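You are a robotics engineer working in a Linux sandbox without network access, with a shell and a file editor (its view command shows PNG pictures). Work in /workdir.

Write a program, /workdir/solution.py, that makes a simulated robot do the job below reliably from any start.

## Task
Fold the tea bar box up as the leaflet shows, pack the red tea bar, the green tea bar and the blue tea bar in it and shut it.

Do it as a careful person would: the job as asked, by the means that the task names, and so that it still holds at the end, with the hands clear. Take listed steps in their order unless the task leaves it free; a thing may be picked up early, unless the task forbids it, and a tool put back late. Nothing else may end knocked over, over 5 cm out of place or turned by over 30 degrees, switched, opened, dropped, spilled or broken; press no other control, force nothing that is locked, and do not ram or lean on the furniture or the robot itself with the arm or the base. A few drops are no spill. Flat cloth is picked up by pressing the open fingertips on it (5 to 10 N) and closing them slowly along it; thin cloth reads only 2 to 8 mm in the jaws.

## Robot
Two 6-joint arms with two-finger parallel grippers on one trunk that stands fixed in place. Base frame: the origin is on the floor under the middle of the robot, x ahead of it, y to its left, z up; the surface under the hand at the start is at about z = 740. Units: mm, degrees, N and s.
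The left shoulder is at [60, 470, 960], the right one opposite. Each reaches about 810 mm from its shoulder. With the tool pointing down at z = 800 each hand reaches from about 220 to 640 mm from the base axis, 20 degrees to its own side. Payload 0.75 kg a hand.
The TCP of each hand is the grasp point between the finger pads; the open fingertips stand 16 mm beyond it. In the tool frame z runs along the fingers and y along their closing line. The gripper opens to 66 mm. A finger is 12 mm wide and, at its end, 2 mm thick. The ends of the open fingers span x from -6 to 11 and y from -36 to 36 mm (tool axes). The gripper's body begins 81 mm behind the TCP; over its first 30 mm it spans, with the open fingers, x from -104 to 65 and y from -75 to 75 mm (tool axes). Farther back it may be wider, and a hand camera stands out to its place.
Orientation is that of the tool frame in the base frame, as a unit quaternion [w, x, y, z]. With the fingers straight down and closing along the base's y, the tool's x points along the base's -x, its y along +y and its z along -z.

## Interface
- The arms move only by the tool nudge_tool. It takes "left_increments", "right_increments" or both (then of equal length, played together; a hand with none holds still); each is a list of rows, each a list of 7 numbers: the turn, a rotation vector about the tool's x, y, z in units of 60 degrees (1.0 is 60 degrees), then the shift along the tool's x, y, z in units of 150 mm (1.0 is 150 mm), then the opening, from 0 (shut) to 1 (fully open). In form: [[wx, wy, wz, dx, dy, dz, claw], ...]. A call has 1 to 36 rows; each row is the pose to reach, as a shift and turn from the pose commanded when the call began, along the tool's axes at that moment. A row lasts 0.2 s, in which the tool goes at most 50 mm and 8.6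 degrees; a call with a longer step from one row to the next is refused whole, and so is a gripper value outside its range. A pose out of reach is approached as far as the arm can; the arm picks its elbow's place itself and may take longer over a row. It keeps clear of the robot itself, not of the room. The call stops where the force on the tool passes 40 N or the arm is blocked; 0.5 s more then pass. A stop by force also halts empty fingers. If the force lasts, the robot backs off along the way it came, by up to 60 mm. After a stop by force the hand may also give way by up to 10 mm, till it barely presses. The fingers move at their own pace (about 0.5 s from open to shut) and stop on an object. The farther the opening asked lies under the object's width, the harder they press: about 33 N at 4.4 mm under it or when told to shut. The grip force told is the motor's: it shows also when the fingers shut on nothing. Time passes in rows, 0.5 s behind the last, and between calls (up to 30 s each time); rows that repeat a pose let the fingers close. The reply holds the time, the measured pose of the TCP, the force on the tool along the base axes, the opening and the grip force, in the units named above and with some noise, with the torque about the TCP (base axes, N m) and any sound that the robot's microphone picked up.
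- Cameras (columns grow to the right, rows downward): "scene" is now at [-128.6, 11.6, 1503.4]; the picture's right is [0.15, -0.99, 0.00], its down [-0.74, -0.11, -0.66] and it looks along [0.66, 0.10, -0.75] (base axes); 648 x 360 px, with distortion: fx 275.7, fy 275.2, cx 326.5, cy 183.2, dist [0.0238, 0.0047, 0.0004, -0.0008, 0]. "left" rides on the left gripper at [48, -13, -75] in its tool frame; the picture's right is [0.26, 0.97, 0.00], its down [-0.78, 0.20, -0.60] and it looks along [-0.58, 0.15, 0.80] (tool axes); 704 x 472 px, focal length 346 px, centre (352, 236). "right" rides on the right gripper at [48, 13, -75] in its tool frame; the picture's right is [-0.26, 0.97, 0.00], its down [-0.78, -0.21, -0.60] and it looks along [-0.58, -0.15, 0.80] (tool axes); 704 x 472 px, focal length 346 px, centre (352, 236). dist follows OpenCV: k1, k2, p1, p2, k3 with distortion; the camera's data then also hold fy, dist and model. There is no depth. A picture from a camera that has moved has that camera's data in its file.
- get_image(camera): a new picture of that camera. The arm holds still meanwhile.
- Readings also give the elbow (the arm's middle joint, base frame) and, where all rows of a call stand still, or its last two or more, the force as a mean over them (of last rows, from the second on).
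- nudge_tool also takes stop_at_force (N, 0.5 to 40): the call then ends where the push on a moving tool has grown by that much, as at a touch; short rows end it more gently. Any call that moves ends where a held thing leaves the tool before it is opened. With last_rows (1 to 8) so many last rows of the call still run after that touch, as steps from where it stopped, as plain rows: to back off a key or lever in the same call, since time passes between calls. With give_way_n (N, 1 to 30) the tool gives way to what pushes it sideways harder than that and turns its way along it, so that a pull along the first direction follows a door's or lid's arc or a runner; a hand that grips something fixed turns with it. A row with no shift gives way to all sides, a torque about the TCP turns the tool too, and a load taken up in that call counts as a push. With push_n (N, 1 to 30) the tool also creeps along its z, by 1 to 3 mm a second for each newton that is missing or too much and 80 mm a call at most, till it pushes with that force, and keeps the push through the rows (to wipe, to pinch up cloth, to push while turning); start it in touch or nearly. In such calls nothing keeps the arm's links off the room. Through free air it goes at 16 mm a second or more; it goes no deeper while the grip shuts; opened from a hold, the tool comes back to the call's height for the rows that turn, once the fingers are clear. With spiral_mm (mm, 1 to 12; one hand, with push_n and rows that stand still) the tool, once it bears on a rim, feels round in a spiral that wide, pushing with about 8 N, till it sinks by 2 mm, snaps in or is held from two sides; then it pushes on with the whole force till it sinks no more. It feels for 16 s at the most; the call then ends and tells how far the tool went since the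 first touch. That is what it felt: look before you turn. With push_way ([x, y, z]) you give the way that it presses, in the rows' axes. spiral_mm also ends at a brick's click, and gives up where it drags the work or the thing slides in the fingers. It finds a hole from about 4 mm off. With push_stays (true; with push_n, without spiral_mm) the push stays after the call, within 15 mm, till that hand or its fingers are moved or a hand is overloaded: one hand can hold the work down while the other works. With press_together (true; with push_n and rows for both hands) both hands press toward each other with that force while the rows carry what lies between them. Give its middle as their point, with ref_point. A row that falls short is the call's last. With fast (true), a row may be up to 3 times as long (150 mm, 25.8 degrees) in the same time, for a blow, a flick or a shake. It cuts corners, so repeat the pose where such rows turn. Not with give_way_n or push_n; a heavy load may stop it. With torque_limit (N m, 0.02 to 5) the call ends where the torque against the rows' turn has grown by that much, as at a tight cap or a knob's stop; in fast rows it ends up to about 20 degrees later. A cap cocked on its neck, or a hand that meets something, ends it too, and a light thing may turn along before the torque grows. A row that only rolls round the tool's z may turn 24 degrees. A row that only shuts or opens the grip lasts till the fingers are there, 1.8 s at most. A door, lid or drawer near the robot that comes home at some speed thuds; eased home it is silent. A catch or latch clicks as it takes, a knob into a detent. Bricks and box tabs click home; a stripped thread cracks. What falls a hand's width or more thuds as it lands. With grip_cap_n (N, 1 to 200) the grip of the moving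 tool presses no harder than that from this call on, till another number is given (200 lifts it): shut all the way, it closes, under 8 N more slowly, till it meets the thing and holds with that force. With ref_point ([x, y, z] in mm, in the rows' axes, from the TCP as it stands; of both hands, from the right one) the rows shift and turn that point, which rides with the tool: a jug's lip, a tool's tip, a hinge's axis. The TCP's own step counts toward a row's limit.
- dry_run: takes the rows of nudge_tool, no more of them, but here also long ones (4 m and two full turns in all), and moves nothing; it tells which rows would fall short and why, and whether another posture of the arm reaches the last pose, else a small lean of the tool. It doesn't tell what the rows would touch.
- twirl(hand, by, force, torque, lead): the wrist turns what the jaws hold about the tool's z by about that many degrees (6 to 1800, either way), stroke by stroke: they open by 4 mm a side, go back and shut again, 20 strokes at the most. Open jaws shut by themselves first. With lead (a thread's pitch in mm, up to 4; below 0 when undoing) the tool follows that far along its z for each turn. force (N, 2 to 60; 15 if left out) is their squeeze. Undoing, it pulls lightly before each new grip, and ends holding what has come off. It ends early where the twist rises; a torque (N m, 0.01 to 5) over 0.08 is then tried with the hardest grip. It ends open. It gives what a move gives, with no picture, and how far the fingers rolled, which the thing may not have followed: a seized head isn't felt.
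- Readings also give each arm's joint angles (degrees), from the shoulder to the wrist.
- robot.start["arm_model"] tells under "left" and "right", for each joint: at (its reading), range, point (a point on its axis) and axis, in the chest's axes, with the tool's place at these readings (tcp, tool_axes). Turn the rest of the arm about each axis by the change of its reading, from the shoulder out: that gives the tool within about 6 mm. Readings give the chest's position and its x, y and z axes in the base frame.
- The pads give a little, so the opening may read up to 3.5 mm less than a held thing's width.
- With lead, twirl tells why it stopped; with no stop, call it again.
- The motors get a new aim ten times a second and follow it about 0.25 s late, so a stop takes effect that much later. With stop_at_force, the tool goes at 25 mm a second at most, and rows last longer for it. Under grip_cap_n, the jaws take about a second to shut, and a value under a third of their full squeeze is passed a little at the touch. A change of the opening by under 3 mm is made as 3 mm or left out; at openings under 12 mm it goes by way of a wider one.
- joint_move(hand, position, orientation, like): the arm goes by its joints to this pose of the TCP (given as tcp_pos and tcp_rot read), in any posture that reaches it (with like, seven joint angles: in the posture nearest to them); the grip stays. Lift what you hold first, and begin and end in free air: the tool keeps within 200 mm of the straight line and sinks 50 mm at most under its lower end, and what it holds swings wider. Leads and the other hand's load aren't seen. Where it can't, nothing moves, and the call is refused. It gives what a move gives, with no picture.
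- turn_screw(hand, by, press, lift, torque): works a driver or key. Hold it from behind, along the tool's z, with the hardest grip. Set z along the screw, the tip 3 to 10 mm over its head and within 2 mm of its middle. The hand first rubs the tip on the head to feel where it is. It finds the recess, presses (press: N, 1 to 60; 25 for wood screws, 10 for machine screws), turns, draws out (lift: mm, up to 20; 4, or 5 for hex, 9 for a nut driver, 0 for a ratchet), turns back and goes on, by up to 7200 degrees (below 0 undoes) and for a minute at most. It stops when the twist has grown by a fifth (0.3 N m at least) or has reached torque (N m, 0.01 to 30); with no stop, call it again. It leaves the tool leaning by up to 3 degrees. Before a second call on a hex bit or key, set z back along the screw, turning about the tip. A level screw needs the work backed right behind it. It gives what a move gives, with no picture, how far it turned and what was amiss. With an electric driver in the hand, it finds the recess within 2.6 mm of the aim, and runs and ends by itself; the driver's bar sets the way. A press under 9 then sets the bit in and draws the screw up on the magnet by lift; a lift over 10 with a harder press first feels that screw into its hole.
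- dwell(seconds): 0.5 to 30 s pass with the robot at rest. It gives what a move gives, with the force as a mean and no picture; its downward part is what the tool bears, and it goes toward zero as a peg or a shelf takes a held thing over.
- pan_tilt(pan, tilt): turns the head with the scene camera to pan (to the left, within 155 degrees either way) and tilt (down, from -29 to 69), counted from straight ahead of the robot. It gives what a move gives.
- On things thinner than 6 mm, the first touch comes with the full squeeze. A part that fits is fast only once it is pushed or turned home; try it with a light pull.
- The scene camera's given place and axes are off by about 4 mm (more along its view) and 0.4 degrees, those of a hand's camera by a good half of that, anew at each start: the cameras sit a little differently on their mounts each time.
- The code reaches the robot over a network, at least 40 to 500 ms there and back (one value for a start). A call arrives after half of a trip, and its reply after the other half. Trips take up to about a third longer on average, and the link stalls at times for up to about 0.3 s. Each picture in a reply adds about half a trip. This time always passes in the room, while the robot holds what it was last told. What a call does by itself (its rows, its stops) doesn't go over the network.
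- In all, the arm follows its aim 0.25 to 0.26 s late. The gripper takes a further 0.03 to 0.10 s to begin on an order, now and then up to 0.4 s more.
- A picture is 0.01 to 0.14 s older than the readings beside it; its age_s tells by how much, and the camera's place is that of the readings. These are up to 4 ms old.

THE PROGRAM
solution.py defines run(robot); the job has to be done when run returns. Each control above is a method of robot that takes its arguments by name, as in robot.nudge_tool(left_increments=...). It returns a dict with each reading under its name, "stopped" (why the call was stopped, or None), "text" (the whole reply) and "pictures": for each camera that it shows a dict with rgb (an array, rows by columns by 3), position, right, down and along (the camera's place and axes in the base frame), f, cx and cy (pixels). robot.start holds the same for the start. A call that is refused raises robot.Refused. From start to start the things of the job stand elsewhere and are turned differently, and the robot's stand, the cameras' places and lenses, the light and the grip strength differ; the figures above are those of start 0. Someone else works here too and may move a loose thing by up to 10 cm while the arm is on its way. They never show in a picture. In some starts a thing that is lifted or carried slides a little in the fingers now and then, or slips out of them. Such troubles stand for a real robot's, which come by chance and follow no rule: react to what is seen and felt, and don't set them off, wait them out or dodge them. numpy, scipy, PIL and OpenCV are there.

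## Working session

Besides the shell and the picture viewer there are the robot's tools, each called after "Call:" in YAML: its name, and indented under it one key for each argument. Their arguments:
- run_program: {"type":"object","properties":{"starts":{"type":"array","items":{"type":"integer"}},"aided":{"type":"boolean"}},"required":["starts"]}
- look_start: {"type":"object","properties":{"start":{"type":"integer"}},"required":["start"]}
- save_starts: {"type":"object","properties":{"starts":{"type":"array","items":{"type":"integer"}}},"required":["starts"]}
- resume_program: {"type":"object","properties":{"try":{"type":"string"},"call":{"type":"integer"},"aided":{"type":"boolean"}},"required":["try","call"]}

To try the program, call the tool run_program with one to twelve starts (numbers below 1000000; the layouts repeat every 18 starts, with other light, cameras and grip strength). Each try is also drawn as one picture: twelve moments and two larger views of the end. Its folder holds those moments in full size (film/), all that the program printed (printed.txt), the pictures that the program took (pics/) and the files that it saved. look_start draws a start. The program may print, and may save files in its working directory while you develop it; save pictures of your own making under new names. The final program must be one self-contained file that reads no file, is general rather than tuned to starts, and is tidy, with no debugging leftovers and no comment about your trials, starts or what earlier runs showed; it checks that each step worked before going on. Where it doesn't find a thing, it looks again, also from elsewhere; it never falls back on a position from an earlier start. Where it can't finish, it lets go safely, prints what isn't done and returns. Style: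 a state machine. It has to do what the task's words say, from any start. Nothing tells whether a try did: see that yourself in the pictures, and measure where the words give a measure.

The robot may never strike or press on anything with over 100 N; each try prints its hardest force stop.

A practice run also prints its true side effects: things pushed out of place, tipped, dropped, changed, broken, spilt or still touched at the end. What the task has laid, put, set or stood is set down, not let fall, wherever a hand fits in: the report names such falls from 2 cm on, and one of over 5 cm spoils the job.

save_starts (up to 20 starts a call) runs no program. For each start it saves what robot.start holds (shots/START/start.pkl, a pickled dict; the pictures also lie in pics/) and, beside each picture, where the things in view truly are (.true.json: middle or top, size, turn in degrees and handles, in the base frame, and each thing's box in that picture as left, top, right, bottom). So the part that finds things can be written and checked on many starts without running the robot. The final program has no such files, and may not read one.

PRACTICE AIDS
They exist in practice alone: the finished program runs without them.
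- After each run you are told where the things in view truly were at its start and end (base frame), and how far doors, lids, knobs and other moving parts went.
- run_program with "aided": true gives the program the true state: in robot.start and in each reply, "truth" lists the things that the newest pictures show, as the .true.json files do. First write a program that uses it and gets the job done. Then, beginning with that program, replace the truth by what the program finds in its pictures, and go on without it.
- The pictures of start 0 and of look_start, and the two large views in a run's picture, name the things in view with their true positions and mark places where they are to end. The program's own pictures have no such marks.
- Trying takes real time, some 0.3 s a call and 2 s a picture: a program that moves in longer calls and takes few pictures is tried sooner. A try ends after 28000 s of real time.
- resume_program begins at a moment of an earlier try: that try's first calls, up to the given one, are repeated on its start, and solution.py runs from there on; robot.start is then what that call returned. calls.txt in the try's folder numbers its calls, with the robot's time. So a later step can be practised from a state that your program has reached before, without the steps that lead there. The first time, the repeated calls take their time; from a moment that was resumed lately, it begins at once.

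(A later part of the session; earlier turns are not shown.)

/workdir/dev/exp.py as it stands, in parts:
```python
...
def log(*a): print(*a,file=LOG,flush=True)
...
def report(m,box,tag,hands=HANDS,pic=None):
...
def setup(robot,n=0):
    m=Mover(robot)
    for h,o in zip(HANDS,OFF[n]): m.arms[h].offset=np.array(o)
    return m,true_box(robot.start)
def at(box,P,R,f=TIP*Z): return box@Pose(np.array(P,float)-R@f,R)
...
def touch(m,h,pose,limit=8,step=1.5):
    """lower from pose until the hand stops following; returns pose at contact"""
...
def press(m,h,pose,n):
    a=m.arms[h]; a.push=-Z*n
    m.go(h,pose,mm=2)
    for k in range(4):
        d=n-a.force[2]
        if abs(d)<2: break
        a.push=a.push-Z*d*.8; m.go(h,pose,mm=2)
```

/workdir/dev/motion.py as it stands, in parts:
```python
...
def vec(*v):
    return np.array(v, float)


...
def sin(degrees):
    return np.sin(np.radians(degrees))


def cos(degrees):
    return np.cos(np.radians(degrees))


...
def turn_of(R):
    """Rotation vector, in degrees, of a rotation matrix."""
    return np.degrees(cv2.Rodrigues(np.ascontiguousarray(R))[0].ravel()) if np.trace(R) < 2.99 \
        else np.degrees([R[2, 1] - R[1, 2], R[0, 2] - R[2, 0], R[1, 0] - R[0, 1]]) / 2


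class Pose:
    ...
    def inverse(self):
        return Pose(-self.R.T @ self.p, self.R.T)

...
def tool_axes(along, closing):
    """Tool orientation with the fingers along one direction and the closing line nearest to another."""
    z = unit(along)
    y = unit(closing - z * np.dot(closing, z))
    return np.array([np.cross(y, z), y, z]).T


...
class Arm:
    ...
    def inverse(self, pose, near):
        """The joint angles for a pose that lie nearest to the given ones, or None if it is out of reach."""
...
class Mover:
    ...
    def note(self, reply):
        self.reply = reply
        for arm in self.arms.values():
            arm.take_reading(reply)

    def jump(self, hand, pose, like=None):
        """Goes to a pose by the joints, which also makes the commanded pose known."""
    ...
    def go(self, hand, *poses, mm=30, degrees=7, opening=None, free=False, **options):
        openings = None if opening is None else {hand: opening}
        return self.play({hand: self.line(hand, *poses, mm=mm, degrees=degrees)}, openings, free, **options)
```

```bash
cd /workdir; D=$(ls -d runs/* | tail -1); cat $D/log.txt
```

```text
4 above:  | box [-0.1 -0.1  1. ] yaw -0 tilt 0 | l tip [-106.1    8.8   13.4] e [ 0.8 -1.2  2.6] F [ 0.5 -1.   0.6] w 61.9 
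settled [-0.8 -1.1  0.4]
  t [ 0.2 -0.4 -0.3] [-1.1  1.4 -0.6] [ 0.1  1.3 -2.  -0.2  1.2 -0. ] [-1.  1. -1.  1. -1.  1.]
  t [ 0.8 -0.4 -0. ] [-1.6  1.9  0.8] [-0.9  0.9 -1.7  0.9  0.5 -0.1] [-1.  1. -1.  1. -1.  1.]
  t [ 1.1 -0.7  1.4] [-1.4  1.6  3.2] [-0.7 -0.7 -2.2  0.   2.  -0.2] [-1.  1. -1.  1. -1.  1.]
  t [ 1.3 -0.9  2.9] [-2.5  2.8  7.5] [-0.8 -2.7 -2.1  0.1  2.9  0.6] [-1.  1. -1.  1. -1.  1.]
13 touch:  | box [-0.1 -0.1  1. ] yaw -0 tilt 0 | l tip [-103.6    9.3    2.7] e [ 1.4 -0.7  2.9] F [-2.9  2.4  7.5] w 61.6 
z 3.8996134587342794
16 press [ 0.   0.  -5.9]:  | box [ 1.1 -0.9  1. ] yaw -0 tilt 0 | l tip [-102.8    8.8    2.2] e [ 2.2 -1.2 -0.5] F [ 0.6 -1.6 10.3] w 61.9 
17 close 58:  | box [ 0.1 -1.   1. ] yaw -0 tilt 0 | l tip [-102.8    8.9    2.3] e [ 2.2 -1.1 -0.4] F [ 1.6 -1.9  9.6] w 60.0 
18 close 54:  | box [ 1.1 -0.9  1. ] yaw -0 tilt 0 | l tip [-103.8    8.9    2.5] e [ 1.2 -1.1 -0.2] F [-0.4 -1.8  8.5] w 56.2 
20 close 50:  | box [ 3.  -0.6  1. ] yaw -0 tilt 0 | l tip [-104.3    9.1    2.5] e [ 0.6 -0.9 -0.2] F [-1.  -1.6 10.2] w 52.4 
21 tilt 0: LS=3 | box [ 3.  -0.6  1. ] yaw -0 tilt 0 | l tip [-104.7    9.3    3.6] e [ 0.3 -0.7 -0.3] F [-1.7 -0.1  7.3] w 51.7 
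22 tilt 3: LS=6 | box [ 3.  -0.6  1. ] yaw -0 tilt 0 | l tip [-104.6    9.4    4.6] e [ 2.4 -0.6 -0.7] F [-0.7  0.5  6.8] w 51.7 
24 tilt 6: LS=9 | box [ 3.  -0.6  1. ] yaw -0 tilt 0 | l tip [-104.6    9.2    6.2] e [ 2.3 -0.8 -0.5] F [-1.4  0.3  8.2] w 51.7 
25 tilt 10:  | box [ 2.  -0.7  1. ] yaw -0 tilt 0 | l tip [-103.7    9.4    8.3] e [ 2.9 -0.6 -0.3] F [-0.6  0.8  7.8] w 50.2 
27 tilt 15:  | box [1.9 0.3 1. ] yaw -0 tilt 0 | l tip [-104.     9.9   10.4] e [ 2.1 -0.1 -0.5] F [ 0.4 -0.4  6. ] w 50.5 
29 tilt 20:  | box [1.9 0.3 1. ] yaw -0 tilt 0 | l tip [-103.     9.9   12.8] e [ 2.4 -0.1 -0.3] F [-1.   1.1  8.3] w 50.2 
31 tilt 25:  | box [1.9 0.3 1. ] yaw -0 tilt 0 | l tip [-102.3   10.2   14.7] e [ 2.2  0.2 -0.6] F [-1.6 -0.7  5.9] w 50.2 
32 tilt 30:  | box [1.9 0.3 1. ] yaw -0 tilt 0 | l tip [-101.4   10.    16.9] e [ 1.9  0.  -0.5] F [-0.9 -0.1  7.3] w 50.2 
34 open:  | box [ 4.  -0.4  2. ] yaw -0 tilt 0 | l tip [-105.4   10.3   21.5] e [-2.   0.3 -0.9] F [ 2.5 -3.2  0.9] w 65.7 
40 wait:  | box [3.9 0.6 2. ] yaw -0 tilt 0 | l tip [-105.3   11.1   21.7] e [-1.9  1.1 -0.7] F [ 1.4 -1.5  0.4] w 66.1 
```

```bash
cd /workdir; ls; cat dev/motion.py
```

```text
dev
pics
runs
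shots
solution.py
start0
import cv2
import numpy as np
from scipy.ndimage import gaussian_filter1d, map_coordinates
from scipy.optimize import least_squares
from scipy.spatial.transform import Rotation

HANDS = ("left", "right")
TABLE_Z = 740.0
X, Y, Z = np.eye(3)
DOWN = np.diag([-1.0, 1.0, -1.0])
FULL_OPENING = 66.0
TIP = 16.0


class Trouble(Exception):
    """A step did not go as it should."""


# ------------------------------------------------------------------ poses

def vec(*v):
    return np.array(v, float)


def unit(v):
    v = np.asarray(v, float)
    return v / np.linalg.norm(v)


def sin(degrees):
    return np.sin(np.radians(degrees))


def cos(degrees):
    return np.cos(np.radians(degrees))


def turn(v):
    """Rotation matrix of a rotation vector given in degrees."""
    x, y, z = v
    a = (x * x + y * y + z * z) ** 0.5
    if a < 1e-10:
        return np.eye(3)
    k = np.array([[0, -z, y], [z, 0, -x], [-y, x, 0]]) / a
    return np.eye(3) + sin(a) * k + (1 - cos(a)) * k @ k


def turn_of(R):
    """Rotation vector, in degrees, of a rotation matrix."""
    return np.degrees(cv2.Rodrigues(np.ascontiguousarray(R))[0].ravel()) if np.trace(R) < 2.99 \
        else np.degrees([R[2, 1] - R[1, 2], R[0, 2] - R[2, 0], R[1, 0] - R[0, 1]]) / 2


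class Pose:
    """A rigid placement."""

    def __init__(self, p=(0, 0, 0), R=None):
        self.p = np.array(p, float)
        self.R = np.eye(3) if R is None else R

    def __matmul__(self, other):
        if isinstance(other, Pose):
            return Pose(self.p + self.R @ other.p, self.R @ other.R)
        return np.asarray(other, float) @ self.R.T + self.p

    def inverse(self):
        return Pose(-self.R.T @ self.p, self.R.T)

    def shifted(self, d):
        return Pose(self.p + d, self.R)


def tool_axes(along, closing):
    """Tool orientation with the fingers along one direction and the closing line nearest to another."""
    z = unit(along)
    y = unit(closing - z * np.dot(closing, z))
    return np.array([np.cross(y, z), y, z]).T


# ------------------------------------------------------------------ arms

class Arm:
    """Kinematics of one arm, with its calibration and its joints' sag and friction."""

    JOINTS = [0, 1, 3, 4, 5, 6]
    GIVE = np.array([0.5, 0.2, 0.25, 1.2, 0.35, 0.0])  # degrees per N m

    def __init__(self, start, hand):
        self.hand = hand
        self.side = s = 1 if hand == "left" else -1
        self.range = np.array(start["arm_model"][hand]["range"])[self.JOINTS]
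        self.points = np.array([[60, 470 * s, 912], [60, 470 * s, 960], [119.55, 470 * s, 1260],
                                [119.55, 470 * s, 1460], [119.55, 470 * s, 1560], [119.55, 470 * s, 1664.7]])
        self.axes = np.array([-s * Z, Y, Y, -s * Z, Y, -s * Z])
        self.tcp = vec(119.55, 470 * s, 1759.75)
        self.offset = np.zeros(6)
        self.mount = Pose()
        self.lag = np.zeros((2, 6))
        self.way = np.zeros(6)
        self.opening = FULL_OPENING
        self.push = np.zeros(3)
        self.take_reading(start)
        self.aim = self.q.copy()
        self.command = self.forward(self.q)

    def forward(self, q, jacobian=False):
        R, t = np.eye(3), np.zeros(3)
        points, axes = np.empty((6, 3)), np.empty((6, 3))
        for i in range(6):
            points[i], axes[i] = R @ self.points[i] + t, R @ self.axes[i]
            R = R @ turn(self.axes[i] * q[i])
            t = points[i] - R @ self.points[i]
        pose = Pose(R @ self.tcp + t, R)
        if jacobian:
            return pose, np.r_[np.radians(np.cross(axes, pose.p - points).T), axes.T]
        return pose

    def inverse(self, pose, near):
        """The joint angles for a pose that lie nearest to the given ones, or None if it is out of reach."""
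        s, upper, fore, crook = self.side, np.hypot(59.55, 300), 300.0, np.degrees(np.arctan2(59.55, 300))
        x, y, z = pose.p - 199.75 * pose.R[:, 2] - self.points[1]
        bend = (x * x + y * y + z * z - upper ** 2 - fore ** 2) / (2 * upper * fore)
        if abs(bend) > 0.997:
            return None
        bend = np.degrees(np.arccos(bend))
        waist = np.degrees(np.arctan2(y, x))
        lean = np.degrees(np.arctan2(np.hypot(x, y), z) - np.arctan2(fore * sin(bend), upper + fore * cos(bend)))
        M = (turn(Z * waist) @ turn(Y * (lean + bend))).T @ pose.R
        best = None
        for flip in (1, -1):
            wrist = np.degrees([-s * np.arctan2(flip * M[1, 2], flip * M[0, 2]), flip * np.arccos(np.clip(M[2, 2], -1, 1)),
                                -s * np.arctan2(flip * M[2, 1], -flip * M[2, 0])])
            q = np.r_[-s * waist, lean - crook, bend + crook, wrist]
            if (q > self.range[:, 0] + 3).all() and (q < self.range[:, 1] - 3).all():
                if best is None or abs(q - near).sum() < abs(best - near).sum():
                    best = q
        return best

    def take_reading(self, reply):
        w, x, y, z = reply[self.hand + "_tcp_rot"]
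        read = Pose(reply[self.hand + "_tcp_pos"], Rotation.from_quat([x, y, z, w]).as_matrix())
        q = np.array(reply[self.hand + "_joint angles"])[self.JOINTS]
        now, J = self.forward(q, True)
        self.q = q + J[:3].T @ np.linalg.solve(J[:3] @ J[:3].T + 4 * np.eye(3), read.p - now.p)
        self.read = read
        self.force = np.array(reply[self.hand + "_force"])
        self.width = reply[self.hand + "_grip_width"]

    @property
    def pose(self):
        """Where the tool truly is."""
        return self.forward(self.q + self.offset)

    @property
    def target(self):
        """Where the tool is meant to be."""
        return self.forward(self.aim + self.offset)

    def expected_lag(self, q, way):
        """By how much the joints come to rest off their command after moving the given ways."""
        reach = np.hypot(*(self.forward(q).p - self.points[0])[:2]) / 550
        sag = vec(0, 1.22 * reach, 0.55, 0.05, 0.15, 0)
        band = vec(0.28, 0.76 * reach ** 0.5, 0.45, 0.15, 0.15, 0.25)
        return sag - band * way + self.lag[0] * (1 - way) / 2 + self.lag[1] * (1 + way) / 2

    def learn_lag(self, before):
        """Corrects the expected lag by what was left over after a move through free air."""
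        rest = self.q - self.aim
        for j in range(6):
            if (self.q[j] - before[j]) * self.way[j] > 0.1 and abs(rest[j]) < 1.5:
                self.lag[int(self.way[j] > 0), j] += (0.5 if j < 3 else 0.3) * rest[j]

    def command_for(self, q, way):
        """The pose to command so that the joints come to rest at q and the fingertips press with self.push."""
        pose, J = self.forward(q, True)
        torque = (np.degrees(J[:3].T @ self.push) + J[3:].T @ np.cross(TIP * pose.R[:, 2], self.push)) / 1000
        return self.forward(q - self.expected_lag(q, way) + self.GIVE * torque)

    def steps(self, poses):
        """For each true pose: the joint angles, the ways they move, and the pose to command."""
        q, way, steps = self.aim, self.way.copy(), []
        for pose in poses:
            new = self.inverse(pose, q + self.offset)
            if new is None or abs(new - self.offset - q).max() > 60:
                raise Trouble(f"the {self.hand} hand can't reach {np.round(pose.p)}")
            new -= self.offset
            way = np.where(abs(new - q) > 0.01, np.sign(new - q), way)
            if self.push[2] < -1:
                way = np.where(abs(new - q) > 0.03, way, 0) * [1, 0, 1, 1, 1, 1] + [0, 1, 0, 0, 0, 0]
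            q = new
            steps.append((q, way, self.command_for(q, way)))
        return [(self.aim, steps[0][1], self.command_for(self.aim, steps[0][1]))] + steps


def between(a, b, pivot, mm, degrees):
    """Poses from a to b (without a), with the tool point `pivot` going in a straight line."""
    pa, pb, w = a @ pivot, b @ pivot, turn_of(b.R @ a.R.T)
    n = int(max(1, np.ceil(max(np.linalg.norm(pb - pa), np.linalg.norm(b.p - a.p)) / mm),
                np.ceil(np.linalg.norm(w) / degrees)))
    poses = []
    for t in np.arange(1, n + 1) / n:
        R = turn(w * t) @ a.R
        poses.append(Pose(pa + (pb - pa) * t - R @ pivot, R))
    return poses


class Mover:
    """Plays paths of true tool poses on the robot."""

    def __init__(self, robot):
        self.robot = robot
        self.reply = robot.start
        self.arms = {hand: Arm(robot.start, hand) for hand in HANDS}

    def note(self, reply):
        self.reply = reply
        for arm in self.arms.values():
            arm.take_reading(reply)

    def jump(self, hand, pose, like=None):
        """Goes to a pose by the joints, which also makes the commanded pose known."""
        arm = self.arms[hand]
        q = arm.inverse(pose, vec(45, 40, 60, 0, 70, 0) if like is None else like)
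        if q is None:
            raise Trouble(f"the {hand} hand can't reach {np.round(pose.p)}")
        q -= arm.offset
        way = np.where(abs(q - arm.q) > 0.3, np.sign(q - arm.q), 0)
        command = arm.forward(q - arm.expected_lag(q, way))
        x, y, z, w = Rotation.from_matrix(command.R).as_quat()
        self.note(self.robot.joint_move(hand=hand, position=command.p.tolist(), orientation=[w, x, y, z],
                                        like=np.insert(q, 2, 0).tolist()))
        arm.aim, arm.way, arm.command = q, way, command

    def send(self, steps, **options):
        """Plays the steps of each hand, one a row; returns why it stopped, or None."""
        count = max(map(len, steps.values()))
        steps = {hand: path + path[-1:] * (count - len(path)) for hand, path in steps.items()}
        for first in range(0, count, 36):
            rows = {}
            for hand, path in steps.items():
                arm = self.arms[hand]
                back = arm.command.inverse()
                moves = [back @ command for _, _, command in path[first:first + 36]]
                rows[hand + "_increments"] = [
                    [*(turn_of(m.R) / 60).tolist(), *(m.p / 150).tolist(), arm.opening / FULL_OPENING] for m in moves]
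            self.note(self.robot.nudge_tool(**rows, **options))
            stop = self.reply["stopped"] or ("out of reach" in self.reply["text"] and "out of reach") or None
            for hand, path in steps.items():
                arm = self.arms[hand]
                arm.aim, arm.way, arm.command = path[first:first + 36][-1]
                if stop:
                    arm.aim, arm.way, arm.command = arm.q.copy(), np.zeros(6), arm.read
            if stop:
                return stop
        return None

    def play(self, paths, openings=None, free=False, **options):
        """Plays one pose a row for each hand in paths."""
        for hand, opening in (openings or {}).items():
            self.arms[hand].opening = opening
        before = {hand: self.arms[hand].q for hand in paths}
        stop = self.send({hand: self.arms[hand].steps(poses) for hand, poses in paths.items()}, **options)
        if free and not stop:
            for hand in paths:
                self.arms[hand].learn_lag(before[hand])
        return stop

    def settle(self, *hands, within=0.8):
        """Trims free hands onto their targets, joint by joint."""
        for _ in range(4):
            steps = {}
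            for hand in hands:
                arm = self.arms[hand]
                if np.linalg.norm(arm.pose @ (TIP * Z) - arm.target @ (TIP * Z)) > within:
                    miss = arm.aim - arm.q
                    way = np.where(abs(miss) > [0.04, 0.04, 0.05, 0.12, 0.12, 0.3], np.sign(miss), 0)
                    steps[hand] = [(arm.aim, way, arm.command_for(arm.aim, way))]
            if not steps:
                return
            self.send(steps)
            for hand in steps:
                arm = self.arms[hand]
                for j in np.flatnonzero(arm.way):
                    arm.lag[int(arm.way[j] > 0), j] += 0.8 * np.clip(arm.q[j] - arm.aim[j], -0.5, 0.5)

    def line(self, hand, *poses, mm=30, degrees=7, pivot=TIP * Z):
        """The rows that take a hand through the poses."""
        rows, now = [], self.arms[hand].target
        for pose in poses:
            rows += between(now, pose, pivot, mm, degrees)
            now = pose
        return rows

    def go(self, hand, *poses, mm=30, degrees=7, opening=None, free=False, **options):
        openings = None if opening is None else {hand: opening}
        return self.play({hand: self.line(hand, *poses, mm=mm, degrees=degrees)}, openings, free, **options)
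```

```bash
cd /workdir; cat dev/exp.py; echo ------; cat dev/e1.py; echo ------; cat dev/flat.py; cat dev/mont.py; ls runs; cat /tmp/b.py
```

```text
import pickle, json
np.set_printoptions(precision=1, suppress=True, linewidth=200)
LOG=open('log.txt','w')
def log(*a): print(*a,file=LOG,flush=True)
SH={'left side':'LS','right side':'RS','left front ear':'LFE','right front ear':'RFE','left back ear':'LBE','right back ear':'RBE','front wall':'FW','wall top':'WT','inner wall':'IW','back wall':'BW','lid':'LID','left lid wing':'LW','right lid wing':'RW','lid flap':'FL'}
def truth(r): return {t['name'].replace('tea bar box ',''):t for t in r.get('truth',[])}
def true_box(r):
    T=truth(r); b=T['tea bar box']; c=np.array(b['centre'],float); a=b['yaw']
    K={'left side':(-86.5,0),'right side':(86.5,0),'front wall':(0,-71.6),'back wall':(0,71.6)}
    if all(abs(T[k]['now'])<.5 for k in('front wall','wall top','back wall','lid') if k in T): K.update({'wall top':(0,-116.6),'inner wall':(0,-123.4),'lid':(0,116.6),'lid flap':(0,249.2),'left lid wing':(-82,183.2),'right lid wing':(82,183.2)})
    A=np.array([(0,0)]+[K[k] for k in K if k in T],float); B=np.array([c[:2]]+[T[k]['pivot'][:2] for k in K if k in T])
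    f=lambda x:np.r_[((A@turn(Z*x[2])[:2,:2].T+x[:2])-B).ravel(),x[2]-a]
    x=least_squares(f,[c[0],c[1],a]).x
    return Pose([x[0],x[1],740],turn(Z*x[2]))
def report(m,box,tag,hands=HANDS,pic=None):
    r=m.reply
    if pic:
        for c in pic.split(): r=m.robot.get_image(camera=c)
    T=truth(r); s=' '.join(f"{SH[k]}={T[k]['now']:.0f}" for k in SH if k in T and abs(T[k]['now'])>=.5)
    b=T.get('tea bar box'); inv=box.inverse()
    if b: s+=f" | box {inv@np.array(b['centre'])} yaw {b['yaw']-turn_of(box.R)[2]:.0f} tilt {b['tilt']}"
    for h in hands:
        a=m.arms[h]; s+=f" | {h[0]} tip {inv@(a.pose@(TIP*Z))} e {inv.R@(a.pose@(TIP*Z)-a.target@(TIP*Z))} F {inv.R@a.force} w {a.width}"
    extra=[l for l in m.reply['text'].split('\n') if any(k in l for k in('sound','short','hear','click','slip','left the'))]
    log(f"{m.reply['time']:.0f} {tag}: {s}",m.reply['stopped'] or '',*extra)
OFF={0:([0.74,-0.02,0.13,-2.49,0.42,0.26],[1.41,0.54,-0.29,-3.03,-1.11,-1.43]),4:([0.52,0.13,-0.17,-0.58,-0.8,1.92],[0.76,0.18,-0.43,-0.29,-1.33,4.02])}
def setup(robot,n=0):
    m=Mover(robot)
    for h,o in zip(HANDS,OFF[n]): m.arms[h].offset=np.array(o)
    return m,true_box(robot.start)
def at(box,P,R,f=TIP*Z): return box@Pose(np.array(P,float)-R@f,R)
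REC=[]
def rec(m,h,tag=''):
    a=m.arms[h]; REC.append(dict(h=h,tag=tag,q=a.q.copy(),qc=a.inverse(a.command,a.q),F=a.force.copy(),M=np.array(m.reply[h+'_moment']),way=a.way.copy(),aim=a.aim.copy()))
    pickle.dump(REC,open('rec.pkl','wb'))
def touch(m,h,pose,limit=8,step=1.5):
    """lower from pose until the hand stops following; returns pose at contact"""
    a=m.arms[h]; m.go(h,pose,mm=4,free=True); m.settle(h); log('settled',a.pose.p-pose.p); f0=a.force[2]; z0=a.pose.p[2]
    for k in range(1,int(limit/step)+6):
        m.go(h,pose.shifted(-Z*step*k),mm=2)
        log('  t',a.pose.p-a.target.p,a.force,(a.q-a.aim)*10,a.way)
        if a.force[2]-f0>2.5: break
    got=pose.shifted(Z*(a.pose.p[2]-pose.p[2]))
    return got
def press(m,h,pose,n):
    a=m.arms[h]; a.push=-Z*n
    m.go(h,pose,mm=2)
    for k in range(4):
        d=n-a.force[2]
        if abs(d)<2: break
        a.push=a.push-Z*d*.8; m.go(h,pose,mm=2)
------
def run(robot):
    m,box=setup(robot)
    L=m.arms['left']
    def pinch(tilt,z,w,x=-76):
        R=tool_axes([-sin(tilt),0,-cos(tilt)],X); return at(box,[x,10,z],R,vec(0,w/2+2*(tilt>0),16))
    m.jump('left',pinch(-2.2,100,62)); m.go('left',pinch(-2.2,12,62),opening=62,free=True); report(m,box,'above',['left'],pic='scene')
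    got=touch(m,'left',pinch(-2.2,7,62,-74)); report(m,box,f'touch',['left'])
    z=3+got.p[2]-pinch(-2.2,3,62).p[2]; log('z',z)
    press(m,'left',pinch(-2.2,z,62,-74),9);report(m,box,f'press {L.push}',['left'],pic='left')
    for w in (58,54,50):
        m.go('left',pinch(-2.2,z,62,-74),opening=w); report(m,box,f'close {w}',['left'])
    x=-74-6
    for t in (0,3,6,10,15,20,25,30):
        m.go('left',pinch(t,z,50,x),mm=2,degrees=1.5); report(m,box,f'tilt {t}',['left'],pic='left' if t in (10,30) else None)
    L.push=np.zeros(3)
    m.go('left',pinch(t,z+5,50,x),opening=66); report(m,box,f'open',['left'],pic='left')
    m.note(robot.dwell(seconds=5)); report(m,box,f'wait',['left'],pic='scene')
------
import cv2,numpy as np,json
from scipy.optimize import least_squares
from scipy.spatial.transform import Rotation as Rot
from scipy.ndimage import map_coordinates as mc, gaussian_filter1d as gf
np.set_printoptions(precision=2,suppress=True,linewidth=200)
half=[[0,286],[65,286],[77.5,250],[82,249.2],[82,243],[119,229],[119,163],[111,148],[103,137],[96,129.5],[89,125],[82,123.3],[82,116.6],[86.5,116.6],[86.5,68.2],[89.6,68.2],[89.6,120.7],[120,120.7],[130,100],[130,68.2],[131.5,68.2],[131.5,-68.2],[130,-68.2],[130,-107],[120,-126],[89,-126],[89,-68.2],[87.5,-71.6],[87.5,-116.6],[83.5,-116.6],[83.5,-123.4],[80.5,-165.5],[64,-165.5],[62,-168.5],[32,-168.5],[30,-165.5],[0,-165.5]]
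slot=[[29,-62.3],[29,-67],[65.5,-67],[65.5,-62.3],[29,-62.3]]
creases=[[[86.5,-60],[86.5,60]],[[0,71.6],[75,71.6]],[[0,-71.6],[25,-71.6]],[[0,116.6],[75,116.6]],[[0,249.2],[70,249.2]],[[82,130],[82,235]],[[95,68.2],[125,68.2]],[[95,-68.2],[125,-68.2]]]
class V:
  def __init__(v,d,Rb,cb):
    v.d=d; v.im=d['rgb'][...,::-1].copy()
    v.R=Rot.from_matrix(Rb.T@np.array([d['right'],d['down'],d['along']]).T).as_matrix(); v.p=Rb.T@(np.array(d['position'])-cb)
    g=cv2.GaussianBlur(v.im.astype('f4'),(0,0),0.7)+1
    v.c=np.log(g[...,2]/g[...,1]); v.l=g.mean(-1); v.dark=cv2.dilate(cv2.morphologyEx((v.l<65).astype('u1'),cv2.MORPH_OPEN,np.ones((9,9))),np.ones((9,9)))
    v.t=np.zeros(6)
def proj(v,P,t=None):
    t=v.t if t is None else t
    R=Rot.from_rotvec(t[:3]).as_matrix()@v.R; Q=(np.c_[P,np.zeros(len(P))]-v.p-t[3:])@R
    return Q[:,:2]/np.maximum(Q[:,2:],1)*v.d['f']+[v.d['cx']-.5,v.d['cy']-.5]
def samples(poly,step=4):
    P=[];N=[]
    for s in(1,-1):
        q=np.array(poly,float)*[s,1]
        for A,B in zip(q[:-1],q[1:]):
            L=np.linalg.norm(B-A)
            if L<9: continue
            t=(B-A)/L
            for k in np.arange(3,L-2.9,step): P.append(A+t*k);N.append(s*np.array([-t[1],t[0]]))
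    return np.array(P),np.array(N)
P,N=map(np.concatenate,zip(samples(half[:11]),samples(half[17:26]),samples(half[30:])))
CP=np.concatenate([samples(c)[0] for c in creases]);CN=np.concatenate([samples(c)[1] for c in creases])
def meas(v,P,N,r,crease=False):
    s=np.arange(-r,r+.01,0.2); Q=(P[:,None]+N[:,None]*s[None,:,None]).reshape(-1,2); uv=proj(v,Q)
    ok=((uv>2)&(uv<[701,469])).all(1)&(mc(v.dark,uv.T[::-1],order=0)==0); ok=ok.reshape(len(P),-1).all(1)
    if crease:
        l=gf(mc(v.l,uv.T[::-1],order=1).reshape(len(P),-1),6,axis=1); k=l.argmin(1); ok&=(k>2)&(k<len(s)-3)
    else:
        c=mc(v.c,uv.T[::-1],order=1).reshape(len(P),-1); g=-gf(c,3,axis=1,order=1); k=g.argmax(1); ok&=g.max(1)>0.01
    return ok,proj(v,P+N*s[k][:,None])
def back(v,uv,t,z=0):
    R=Rot.from_rotvec(t[:3]).as_matrix()@v.R; d=np.c_[(uv-[v.d['cx']-.5,v.d['cy']-.5])/v.d['f'],np.ones(len(uv))]@R.T; o=v.p+t[3:]
    return (o+d*((z-o[2])/d[:,2])[:,None])[:,:2]
def zz(v,P,N): return np.where(((v.p[:2]-P)*N).sum(1)>0,-2.,0)
def fit(v):
    for r in (25,18,12,8,5,4,4):
        ok,uv=meas(v,P,N,r); ok2,uv2=meas(v,CP,CN,min(r,5),True)
        wc=0 if r>5 else .7
        z=zz(v,P,N)
        fun=lambda t: np.r_[((back(v,uv[ok],t,z[ok])-P[ok])*N[ok]).sum(1),wc*((back(v,uv2[ok2],t)-CP[ok2])*CN[ok2]).sum(1),t[:3]*(10 if r<8 else 60),t[3:]*(.03 if r<8 else .3)]
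        res=least_squares(fun,v.t,loss='soft_l1',f_scale=.5); v.t=res.x
    v.ok,v.uv,v.ok2,v.uv2,v.z=ok,uv,ok2,uv2,z
    v.cov=np.linalg.inv(res.jac.T@res.jac)*.25
    return np.median(abs(fun(v.t))),ok.sum()
import sys
from PIL import Image, ImageDraw
def mont(files,out,cols=2,scale=1.0,flip=True):
    ims=[]
    for f in files:
        im=Image.open(f).convert('RGB')
        if flip and 'scene' not in f and 'film' not in f: im=im.rotate(180)
        if scale!=1: im=im.resize((int(im.width*scale),int(im.height*scale)),Image.LANCZOS)
        ImageDraw.Draw(im).text((3,3),f.split('/')[-1],fill=(255,255,0))
        ims.append(im)
    W=max(i.width for i in ims);H=max(i.height for i in ims)
    o=Image.new('RGB',(W*cols,H*((len(ims)+cols-1)//cols)))
    for j,i in enumerate(ims): o.paste(i,((j%cols)*W,(j//cols)*H))
    o.save(out)
if __name__=='__main__':
    mont(sys.argv[3:],'/tmp/m.png',int(sys.argv[1]),float(sys.argv[2]))
002_start0
003_start0
004_start0
004_start4
005_start0
006_start0
007_start0
008_start0
009_start0
010_start0
011_start0
import sys,pickle; sys.path.insert(0,'/workdir/dev')
from flat import *
from kin import *
out=pickle.load(open('/tmp/cal.pkl','rb'))
def tau(k,q):
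    p,R,P,A=k.fk(q,True)
    ms=[(0.8,P[1]*.3+P[2]*.7,1),(0.35,P[2]*.4+P[3]*.6,2),(0.35,P[3]*.3+P[4]*.7,3),(.1,P[4]*.5+P[5]*.5,4),(.6,P[5]+R@[-5,0,10],5)]
    return np.array([sum(np.cross(c-P[j],[0,0,-9.81*m])@A[j] for m,c,l in ms if l>=j) for j in range(6)])/1000
for run,(vs,start,Rb,cb) in out.items():
  for h in('left','right'):
    k=Kin(start,h); W=[v for v in vs if v.h==h and v.m[0]<.4]
    for v in W:
        v.Rt=Rb@rotv(v.t[:3])@v.R; v.pt=Rb@(v.p+v.t[3:])+cb; v.Rn=Rb@v.R; v.pn=Rb@v.p+cb
        v.p0,v.R0=k.fk(v.q); v.tau=tau(k,v.q)
        v.Rc=v.R0.T@v.Rn; v.pc=v.R0.T@(v.pn-v.p0)
        v.W=np.linalg.cholesky(np.linalg.inv(v.cov+np.diag([1e-6]*3+[.03]*3))).T
    print(run,h,len(W),np.mean([v.pc for v in W],0),np.std([v.pc for v in W],0), 'tau',np.mean([v.tau for v in W],0),np.std([v.tau for v in W],0))
    def err(x,v,use):
        dq=x[:6]+use[0]*x[6:12]*v.tau+use[1]*x[12:18]*np.tanh(v.tau/.05)+use[2]*x[27:33]*(v.q-60)/100
        p,R=k.fk(v.q+dq); Rc=R@rotv(np.radians(x[18:21]))@v.Rc; pc=p+R@(v.pc+x[21:24])
        Z=rotv([0,0,np.radians(x[26])]); Rc=Z@Rc; pc=Z@(pc-cb)+cb+[x[24],x[25],0]
        return np.r_[Rb.T@Rot.from_matrix(v.Rt@Rc.T).as_rotvec(),Rb.T@(v.pt-pc)], v.pt-v.Rt@v.Rc.T@v.pc-(pc-Rc@v.Rc.T@v.pc)
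    for use in ([0,0,0],[1,0,0],[1,1,0],[1,1,1]):
        sig=np.r_[[3]*6,[1]*6,[1]*6,[.3]*3,[2]*3,.5,.5,.4,[1]*6]
        r=least_squares(lambda x:np.concatenate([v.W@err(x,v,use)[0] for v in W]+[x/sig]),np.zeros(33),loss='soft_l1',f_scale=2)
        x=r.x; E=np.array([err(x,v,use)[0] for v in W]); T=np.array([err(x,v,use)[1] for v in W])
        print(use,'cost %.0f'%r.cost,'rot',np.degrees(E[:,:3].std(0)),'tcp',T.std(0),'off',x[:6],'comp',x[7:11],'bl',x[13:17],'cam',x[18:24],x[27:] if use[2] else '')
        if use==[1,1,0]:
            D=[]
            for v in W:
                p,R,P,A=k.fk(v.q,True); J=np.r_[Rb.T@A.T,Rb.T@np.cross(A,v.pn-P).T]; D.append(np.degrees(np.linalg.solve(J,err(x,v,use)[0])))
            D=np.array(D); C=np.array([v.qc-v.q for v in W]); C-=C.mean(0)
            print('   joint resid',D.std(0),'corr with cmd err',np.array([np.corrcoef(D[:,j],C[:,j])[0,1] for j in range(6)]))
```

View /workdir/start0/pics/000_scene.png

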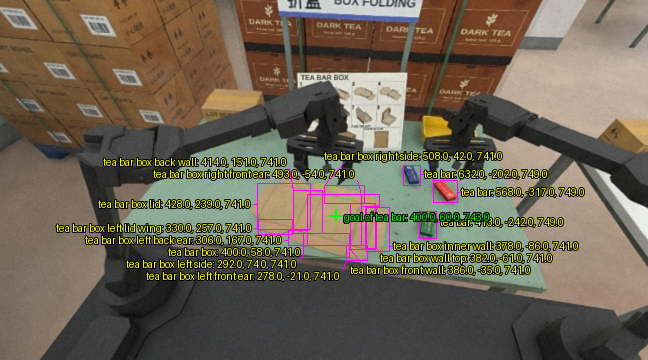

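```bash
cd /workdir; cat runs/011_start0/log.txt; cat > dev/e1.py <<'EOF'
def run(robot):
    m,box=setup(robot)
    L=m.arms['left']
    def pinch(tilt,z,w,x=-76):
        R=tool_axes([-sin(tilt),0,-cos(tilt)],X); return at(box,[x,10,z],R,vec(0,w/2+2*(tilt>0),16))
    m.jump('left',pinch(-2.6,100,66,-69)); m.go('left',pinch(-2.6,12,66,-69),opening=66,free=True); report(m,box,'above',['left'],pic='scene')
    got=touch(m,'left',pinch(-2.6,7,66,-69)); report(m,box,f'touch',['left'])
    z=3+got.p[2]-pinch(-2.6,3,66).p[2]; log('z',z)
    press(m,'left',pinch(-2.6,z,66,-69),14);report(m,box,f'press {L.push}',['left'],pic='left')
    m.go('left',pinch(-2.6,z,66,-69),opening=56); report(m,box,f'close',['left'])
    x=-69-4
    # roll, closing as the geometry asks
    rows=[]
    ts=np.arange(0,31,3.)
    steps=L.steps([pinch(t,z,56,x) for t in ts])
    back=L.command.inverse()
    inc=[]
    for (q,way,c),t in zip(steps,np.r_[0,ts]):
        mv=back@c; inc.append([*(turn_of(mv.R)/60),*(mv.p/150),(55-t*.2)/66])
    m.note(robot.nudge_tool(left_increments=inc)); L.aim,L.way,L.command=steps[-1]; L.opening=49
    report(m,box,f'rolled',['left'],pic=None)
    report(m,box,f'rolled',['left'],pic='left')
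    L.push=np.zeros(3)
    m.go('left',pinch(30,z+5,56,x),opening=66); report(m,box,f'open',['left'],pic='left')
    m.note(robot.dwell(seconds=5)); report(m,box,f'wait',['left'],pic='scene')
EOF
cat dev/motion.py dev/exp.py dev/e1.py > solution.py
```

```text
4 above:  | box [-0.1 -0.1  1. ] yaw -0 tilt 0 | l tip [-106.1    8.8   13.4] e [ 0.8 -1.2  2.6] F [ 0.5 -1.   0.6] w 61.9 
settled [-0.8 -1.1  0.4]
  t [ 0.2 -0.4 -0.3] [-1.1  1.4 -0.6] [ 0.1  1.3 -2.  -0.2  1.2 -0. ] [-1.  1. -1.  1. -1.  1.]
  t [ 0.8 -0.4 -0. ] [-1.6  1.9  0.8] [-0.9  0.9 -1.7  0.9  0.5 -0.1] [-1.  1. -1.  1. -1.  1.]
  t [ 1.1 -0.7  1.4] [-1.4  1.6  3.2] [-0.7 -0.7 -2.2  0.   2.  -0.2] [-1.  1. -1.  1. -1.  1.]
  t [ 1.3 -0.9  2.9] [-2.5  2.8  7.5] [-0.8 -2.7 -2.1  0.1  2.9  0.6] [-1.  1. -1.  1. -1.  1.]
13 touch:  | box [-0.1 -0.1  1. ] yaw -0 tilt 0 | l tip [-103.6    9.3    2.7] e [ 1.4 -0.7  2.9] F [-2.9  2.4  7.5] w 61.6 
z 3.8996134587342794
16 press [ 0.   0.  -5.9]:  | box [ 1.1 -0.9  1. ] yaw -0 tilt 0 | l tip [-102.8    8.8    2.2] e [ 2.2 -1.2 -0.5] F [ 0.6 -1.6 10.3] w 61.9 
17 close 58:  | box [ 0.1 -1.   1. ] yaw -0 tilt 0 | l tip [-102.8    8.9    2.3] e [ 2.2 -1.1 -0.4] F [ 1.6 -1.9  9.6] w 60.0 
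18 close 54:  | box [ 1.1 -0.9  1. ] yaw -0 tilt 0 | l tip [-103.8    8.9    2.5] e [ 1.2 -1.1 -0.2] F [-0.4 -1.8  8.5] w 56.2 
20 close 50:  | box [ 3.  -0.6  1. ] yaw -0 tilt 0 | l tip [-104.3    9.1    2.5] e [ 0.6 -0.9 -0.2] F [-1.  -1.6 10.2] w 52.4 
21 tilt 0: LS=3 | box [ 3.  -0.6  1. ] yaw -0 tilt 0 | l tip [-104.7    9.3    3.6] e [ 0.3 -0.7 -0.3] F [-1.7 -0.1  7.3] w 51.7 
22 tilt 3: LS=6 | box [ 3.  -0.6  1. ] yaw -0 tilt 0 | l tip [-104.6    9.4    4.6] e [ 2.4 -0.6 -0.7] F [-0.7  0.5  6.8] w 51.7 
24 tilt 6: LS=9 | box [ 3.  -0.6  1. ] yaw -0 tilt 0 | l tip [-104.6    9.2    6.2] e [ 2.3 -0.8 -0.5] F [-1.4  0.3  8.2] w 51.7 
25 tilt 10:  | box [ 2.  -0.7  1. ] yaw -0 tilt 0 | l tip [-103.7    9.4    8.3] e [ 2.9 -0.6 -0.3] F [-0.6  0.8  7.8] w 50.2 
27 tilt 15:  | box [1.9 0.3 1. ] yaw -0 tilt 0 | l tip [-104.     9.9   10.4] e [ 2.1 -0.1 -0.5] F [ 0.4 -0.4  6. ] w 50.5 
29 tilt 20:  | box [1.9 0.3 1. ] yaw -0 tilt 0 | l tip [-103.     9.9   12.8] e [ 2.4 -0.1 -0.3] F [-1.   1.1  8.3] w 50.2 
31 tilt 25:  | box [1.9 0.3 1. ] yaw -0 tilt 0 | l tip [-102.3   10.2   14.7] e [ 2.2  0.2 -0.6] F [-1.6 -0.7  5.9] w 50.2 
32 tilt 30:  | box [1.9 0.3 1. ] yaw -0 tilt 0 | l tip [-101.4   10.    16.9] e [ 1.9  0.  -0.5] F [-0.9 -0.1  7.3] w 50.2 
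34 open:  | box [ 4.  -0.4  2. ] yaw -0 tilt 0 | l tip [-105.4   10.3   21.5] e [-2.   0.3 -0.9] F [ 2.5 -3.2  0.9] w 65.7 
40 wait:  | box [3.9 0.6 2. ] yaw -0 tilt 0 | l tip [-105.3   11.1   21.7] e [-1.9  1.1 -0.7] F [ 1.4 -1.5  0.4] w 66.1 
```

Call:
run_program:
  starts: [0]
  aided: true

```text
start 0: the program ran to its end; ended at 25 s after 19 calls; force stops 0; side effects: none; picture: runs/012_start0/film.png
truly, at the start (base frame, mm): tea bar box middle [400.0, 58.0, 741.0], turned -9.0 degrees; tea bar middle [568.0, -317.0, 749.0], turned 29.0 degrees; tea bar box inside top [400.0, 60.0, 743.0], turned -9.0 degrees; tea bar middle [413.0, -242.0, 749.0], turned 169.0 degrees; tea bar middle [632.0, -202.0, 749.0], turned -165.0 degrees; tea bar box inner wall middle [378.0, -86.0, 741.0], turned to 0.0 degrees (shut 90.0, open 0.0); tea bar box wall top middle [382.0, -61.0, 741.0], turned to -0.0 degrees (shut 90.0, open 0.0); tea bar box left side middle [292.0, 74.0, 741.0], turned to 0.0 degrees (shut 90.0, open 0.0); tea bar box front wall middle [386.0, -35.0, 741.0], turned to -0.0 degrees (shut 90.0, open 0.0); tea bar box right front ear middle [493.0, -54.0, 741.0], turned to -0.0 degrees (shut 90.0, open 0.0); tea bar box left back ear middle [306.0, 167.0, 741.0], turned to 0.0 degrees (shut 90.0, open 0.0); tea bar box left front ear middle [278.0, -21.0, 741.0], turned to -0.0 degrees (shut 90.0, open 0.0); tea bar box back wall middle [414.0, 151.0, 741.0], turned to -0.0 degrees (shut 90.0, open 0.0); tea bar box left lid wing middle [330.0, 257.0, 741.0], turned to 0.0 degrees (shut 90.0, open 0.0); tea bar box lid middle [428.0, 239.0, 741.0], turned to -0.0 degrees (shut 90.0, open 0.0); tea bar box right side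 middle [508.0, 42.0, 741.0], turned to 0.0 degrees (shut 90.0, open 0.0)
truly, at the end (base frame, mm): tea bar box middle [404.0, 58.0, 742.0], turned -9.0 degrees; tea bar middle [568.0, -317.0, 749.0], turned 29.0 degrees; tea bar box inside top [404.0, 60.0, 743.0], turned -9.0 degrees; tea bar middle [413.0, -242.0, 749.0], turned 169.0 degrees; tea bar middle [632.0, -202.0, 749.0], turned -165.0 degrees; tea bar box left side middle [296.0, 75.0, 742.0], turned to 0.3 degrees (shut 90.0, open 0.0); tea bar box left back ear middle [310.0, 167.0, 742.0], turned to 0.1 degrees (shut 90.0, open 0.0); tea bar box left front ear middle [281.0, -21.0, 742.0], turned to 0.1 degrees (shut 90.0, open 0.0); tea bar box back wall middle [418.0, 151.0, 742.0], turned to -0.0 degrees (shut 90.0, open 0.0); tea bar box front wall middle [390.0, -35.0, 742.0], turned to 0.1 degrees (shut 90.0, open 0.0); tea bar box wall top middle [386.0, -61.0, 742.0], turned to -0.0 degrees (shut 90.0, open 0.0); tea bar box left lid wing middle [334.0, 257.0, 742.0], turned to 0.0 degrees (shut 90.0, open 0.0); tea bar box inner wall middle [382.0, -86.0, 742.0], turned to -0.0 degrees (shut 90.0, open 0.0); tea bar box lid middle [432.0, 239.0, 742.0], turned to -0.0 degrees (shut 90.0, open 0.0); tea bar box right side middle [512.0, 42.0, 742.0], turned to 0.0 degrees (shut 90.0, open 0.0); tea bar box right back ear middle [526.0, 134.0, 742.0], turned to 0.1 degrees (shut 90.0, open 0.0)
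truly, parts that move: tea bar box inner wall turns from 90 (shut) to 0 (open) degrees: 0 at the start, 0 to 0 on the way, -0 at the end; tea bar box wall top turns from 90 (shut) to 0 (open) degrees: -0 at the start, -0 to -0 on the way, -0 at the end; tea bar box left side turns from 90 (shut) to 0 (open) degrees: 0 at the start, 0 to 0.3 on the way, 0.3 at the end; tea bar box front wall turns from 90 (shut) to 0 (open) degrees: -0 at the start, -0 to 0.1 on the way, 0.1 at the end; tea bar box right front ear turns from 90 (shut) to 0 (open) degrees: -0 at the start, -0 to -0 on the way, 0 at the end; tea bar box left back ear turns from 90 (shut) to 0 (open) degrees: 0 at the start, 0 to 0.1 on the way, 0.1 at the end; tea bar box left front ear turns from 90 (shut) to 0 (open) degrees: -0 at the start, -0 to 0.1 on the way, 0.1 at the end; tea bar box back wall turns from 90 (shut) to 0 (open) degrees: -0 at the start, -0 to -0 on the way, -0 at the end
```

```bash
cd /workdir; cat runs/$(ls runs | tail -1)/log.txt
```

```text
4 above:  | box [-0.1 -0.1  1. ] yaw -0 tilt 0 | l tip [-101.     8.7   12.5] e [ 1.  -1.3  2. ] F [ 0.4 -0.9  0.5] w 66.1 
settled [ 0.2 -0.1  0.6]
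  t [ 0.9 -2.3  0.8] [-0.5  1.   0.3] [ 0.4 -0.1 -1.8  0.1 -3.3 -1.5] [ 1.  1. -1.  0. -1.  1.]
  t [ 1.1 -2.7  1.1] [-0.5  0.1  0.7] [ 0.4 -0.5 -1.6  0.2 -4.4 -1.7] [ 1.  1. -1.  0. -1.  1.]
  t [ 0.7 -2.4  1.7] [-1.9  2.5  5.3] [ 0.6 -1.4 -1.5  0.3 -2.5 -1.8] [ 1.  1. -1.  0. -1.  1.]
11 touch:  | box [-0.1 -0.1  1. ] yaw -0 tilt 0 | l tip [-100.8    7.6    2.7] e [ 1.2 -2.4  1.7] F [-2.3  2.2  5.3] w 66.1 
z 4.234080806189468
12 press [ -0.  -0. -14.]:  | box [-0.1 -0.1  1. ] yaw -0 tilt 0 | l tip [-100.9    7.8    2.4] e [ 1.  -2.2 -0.3] F [ 2.1 -4.5 12.1] w 65.4 
14 close:  | box [0.9 0.1 1. ] yaw -0 tilt 0 | l tip [-102.7    7.8    2.4] e [-0.7 -2.2 -0.3] F [-1.  -1.2 16.4] w 58.1 
17 rolled:  | box [0.9 0.1 1. ] yaw -0 tilt 0 | l tip [-97.3   8.8  16.1] e [ 1.7 -1.2 -3.2] F [ 0.4 -2.  11.6] w 47.9 
17 rolled:  | box [0.9 0.1 1. ] yaw -0 tilt 0 | l tip [-97.3   8.8  16.1] e [ 1.7 -1.2 -3.2] F [ 0.4 -2.  11.6] w 47.9 
19 open:  | box [3.9 0.6 2. ] yaw -0 tilt 0 | l tip [-98.5  11.7  21.9] e [ 0.5  1.7 -2.4] F [ 1.9 -1.7 -1.4] w 65.7 
25 wait:  | box [3.9 0.6 2. ] yaw -0 tilt 0 | l tip [-98.5  12.2  22.8] e [ 0.5  2.2 -1.5] F [ 2.  -1.  -1.5] w 65.7 
```

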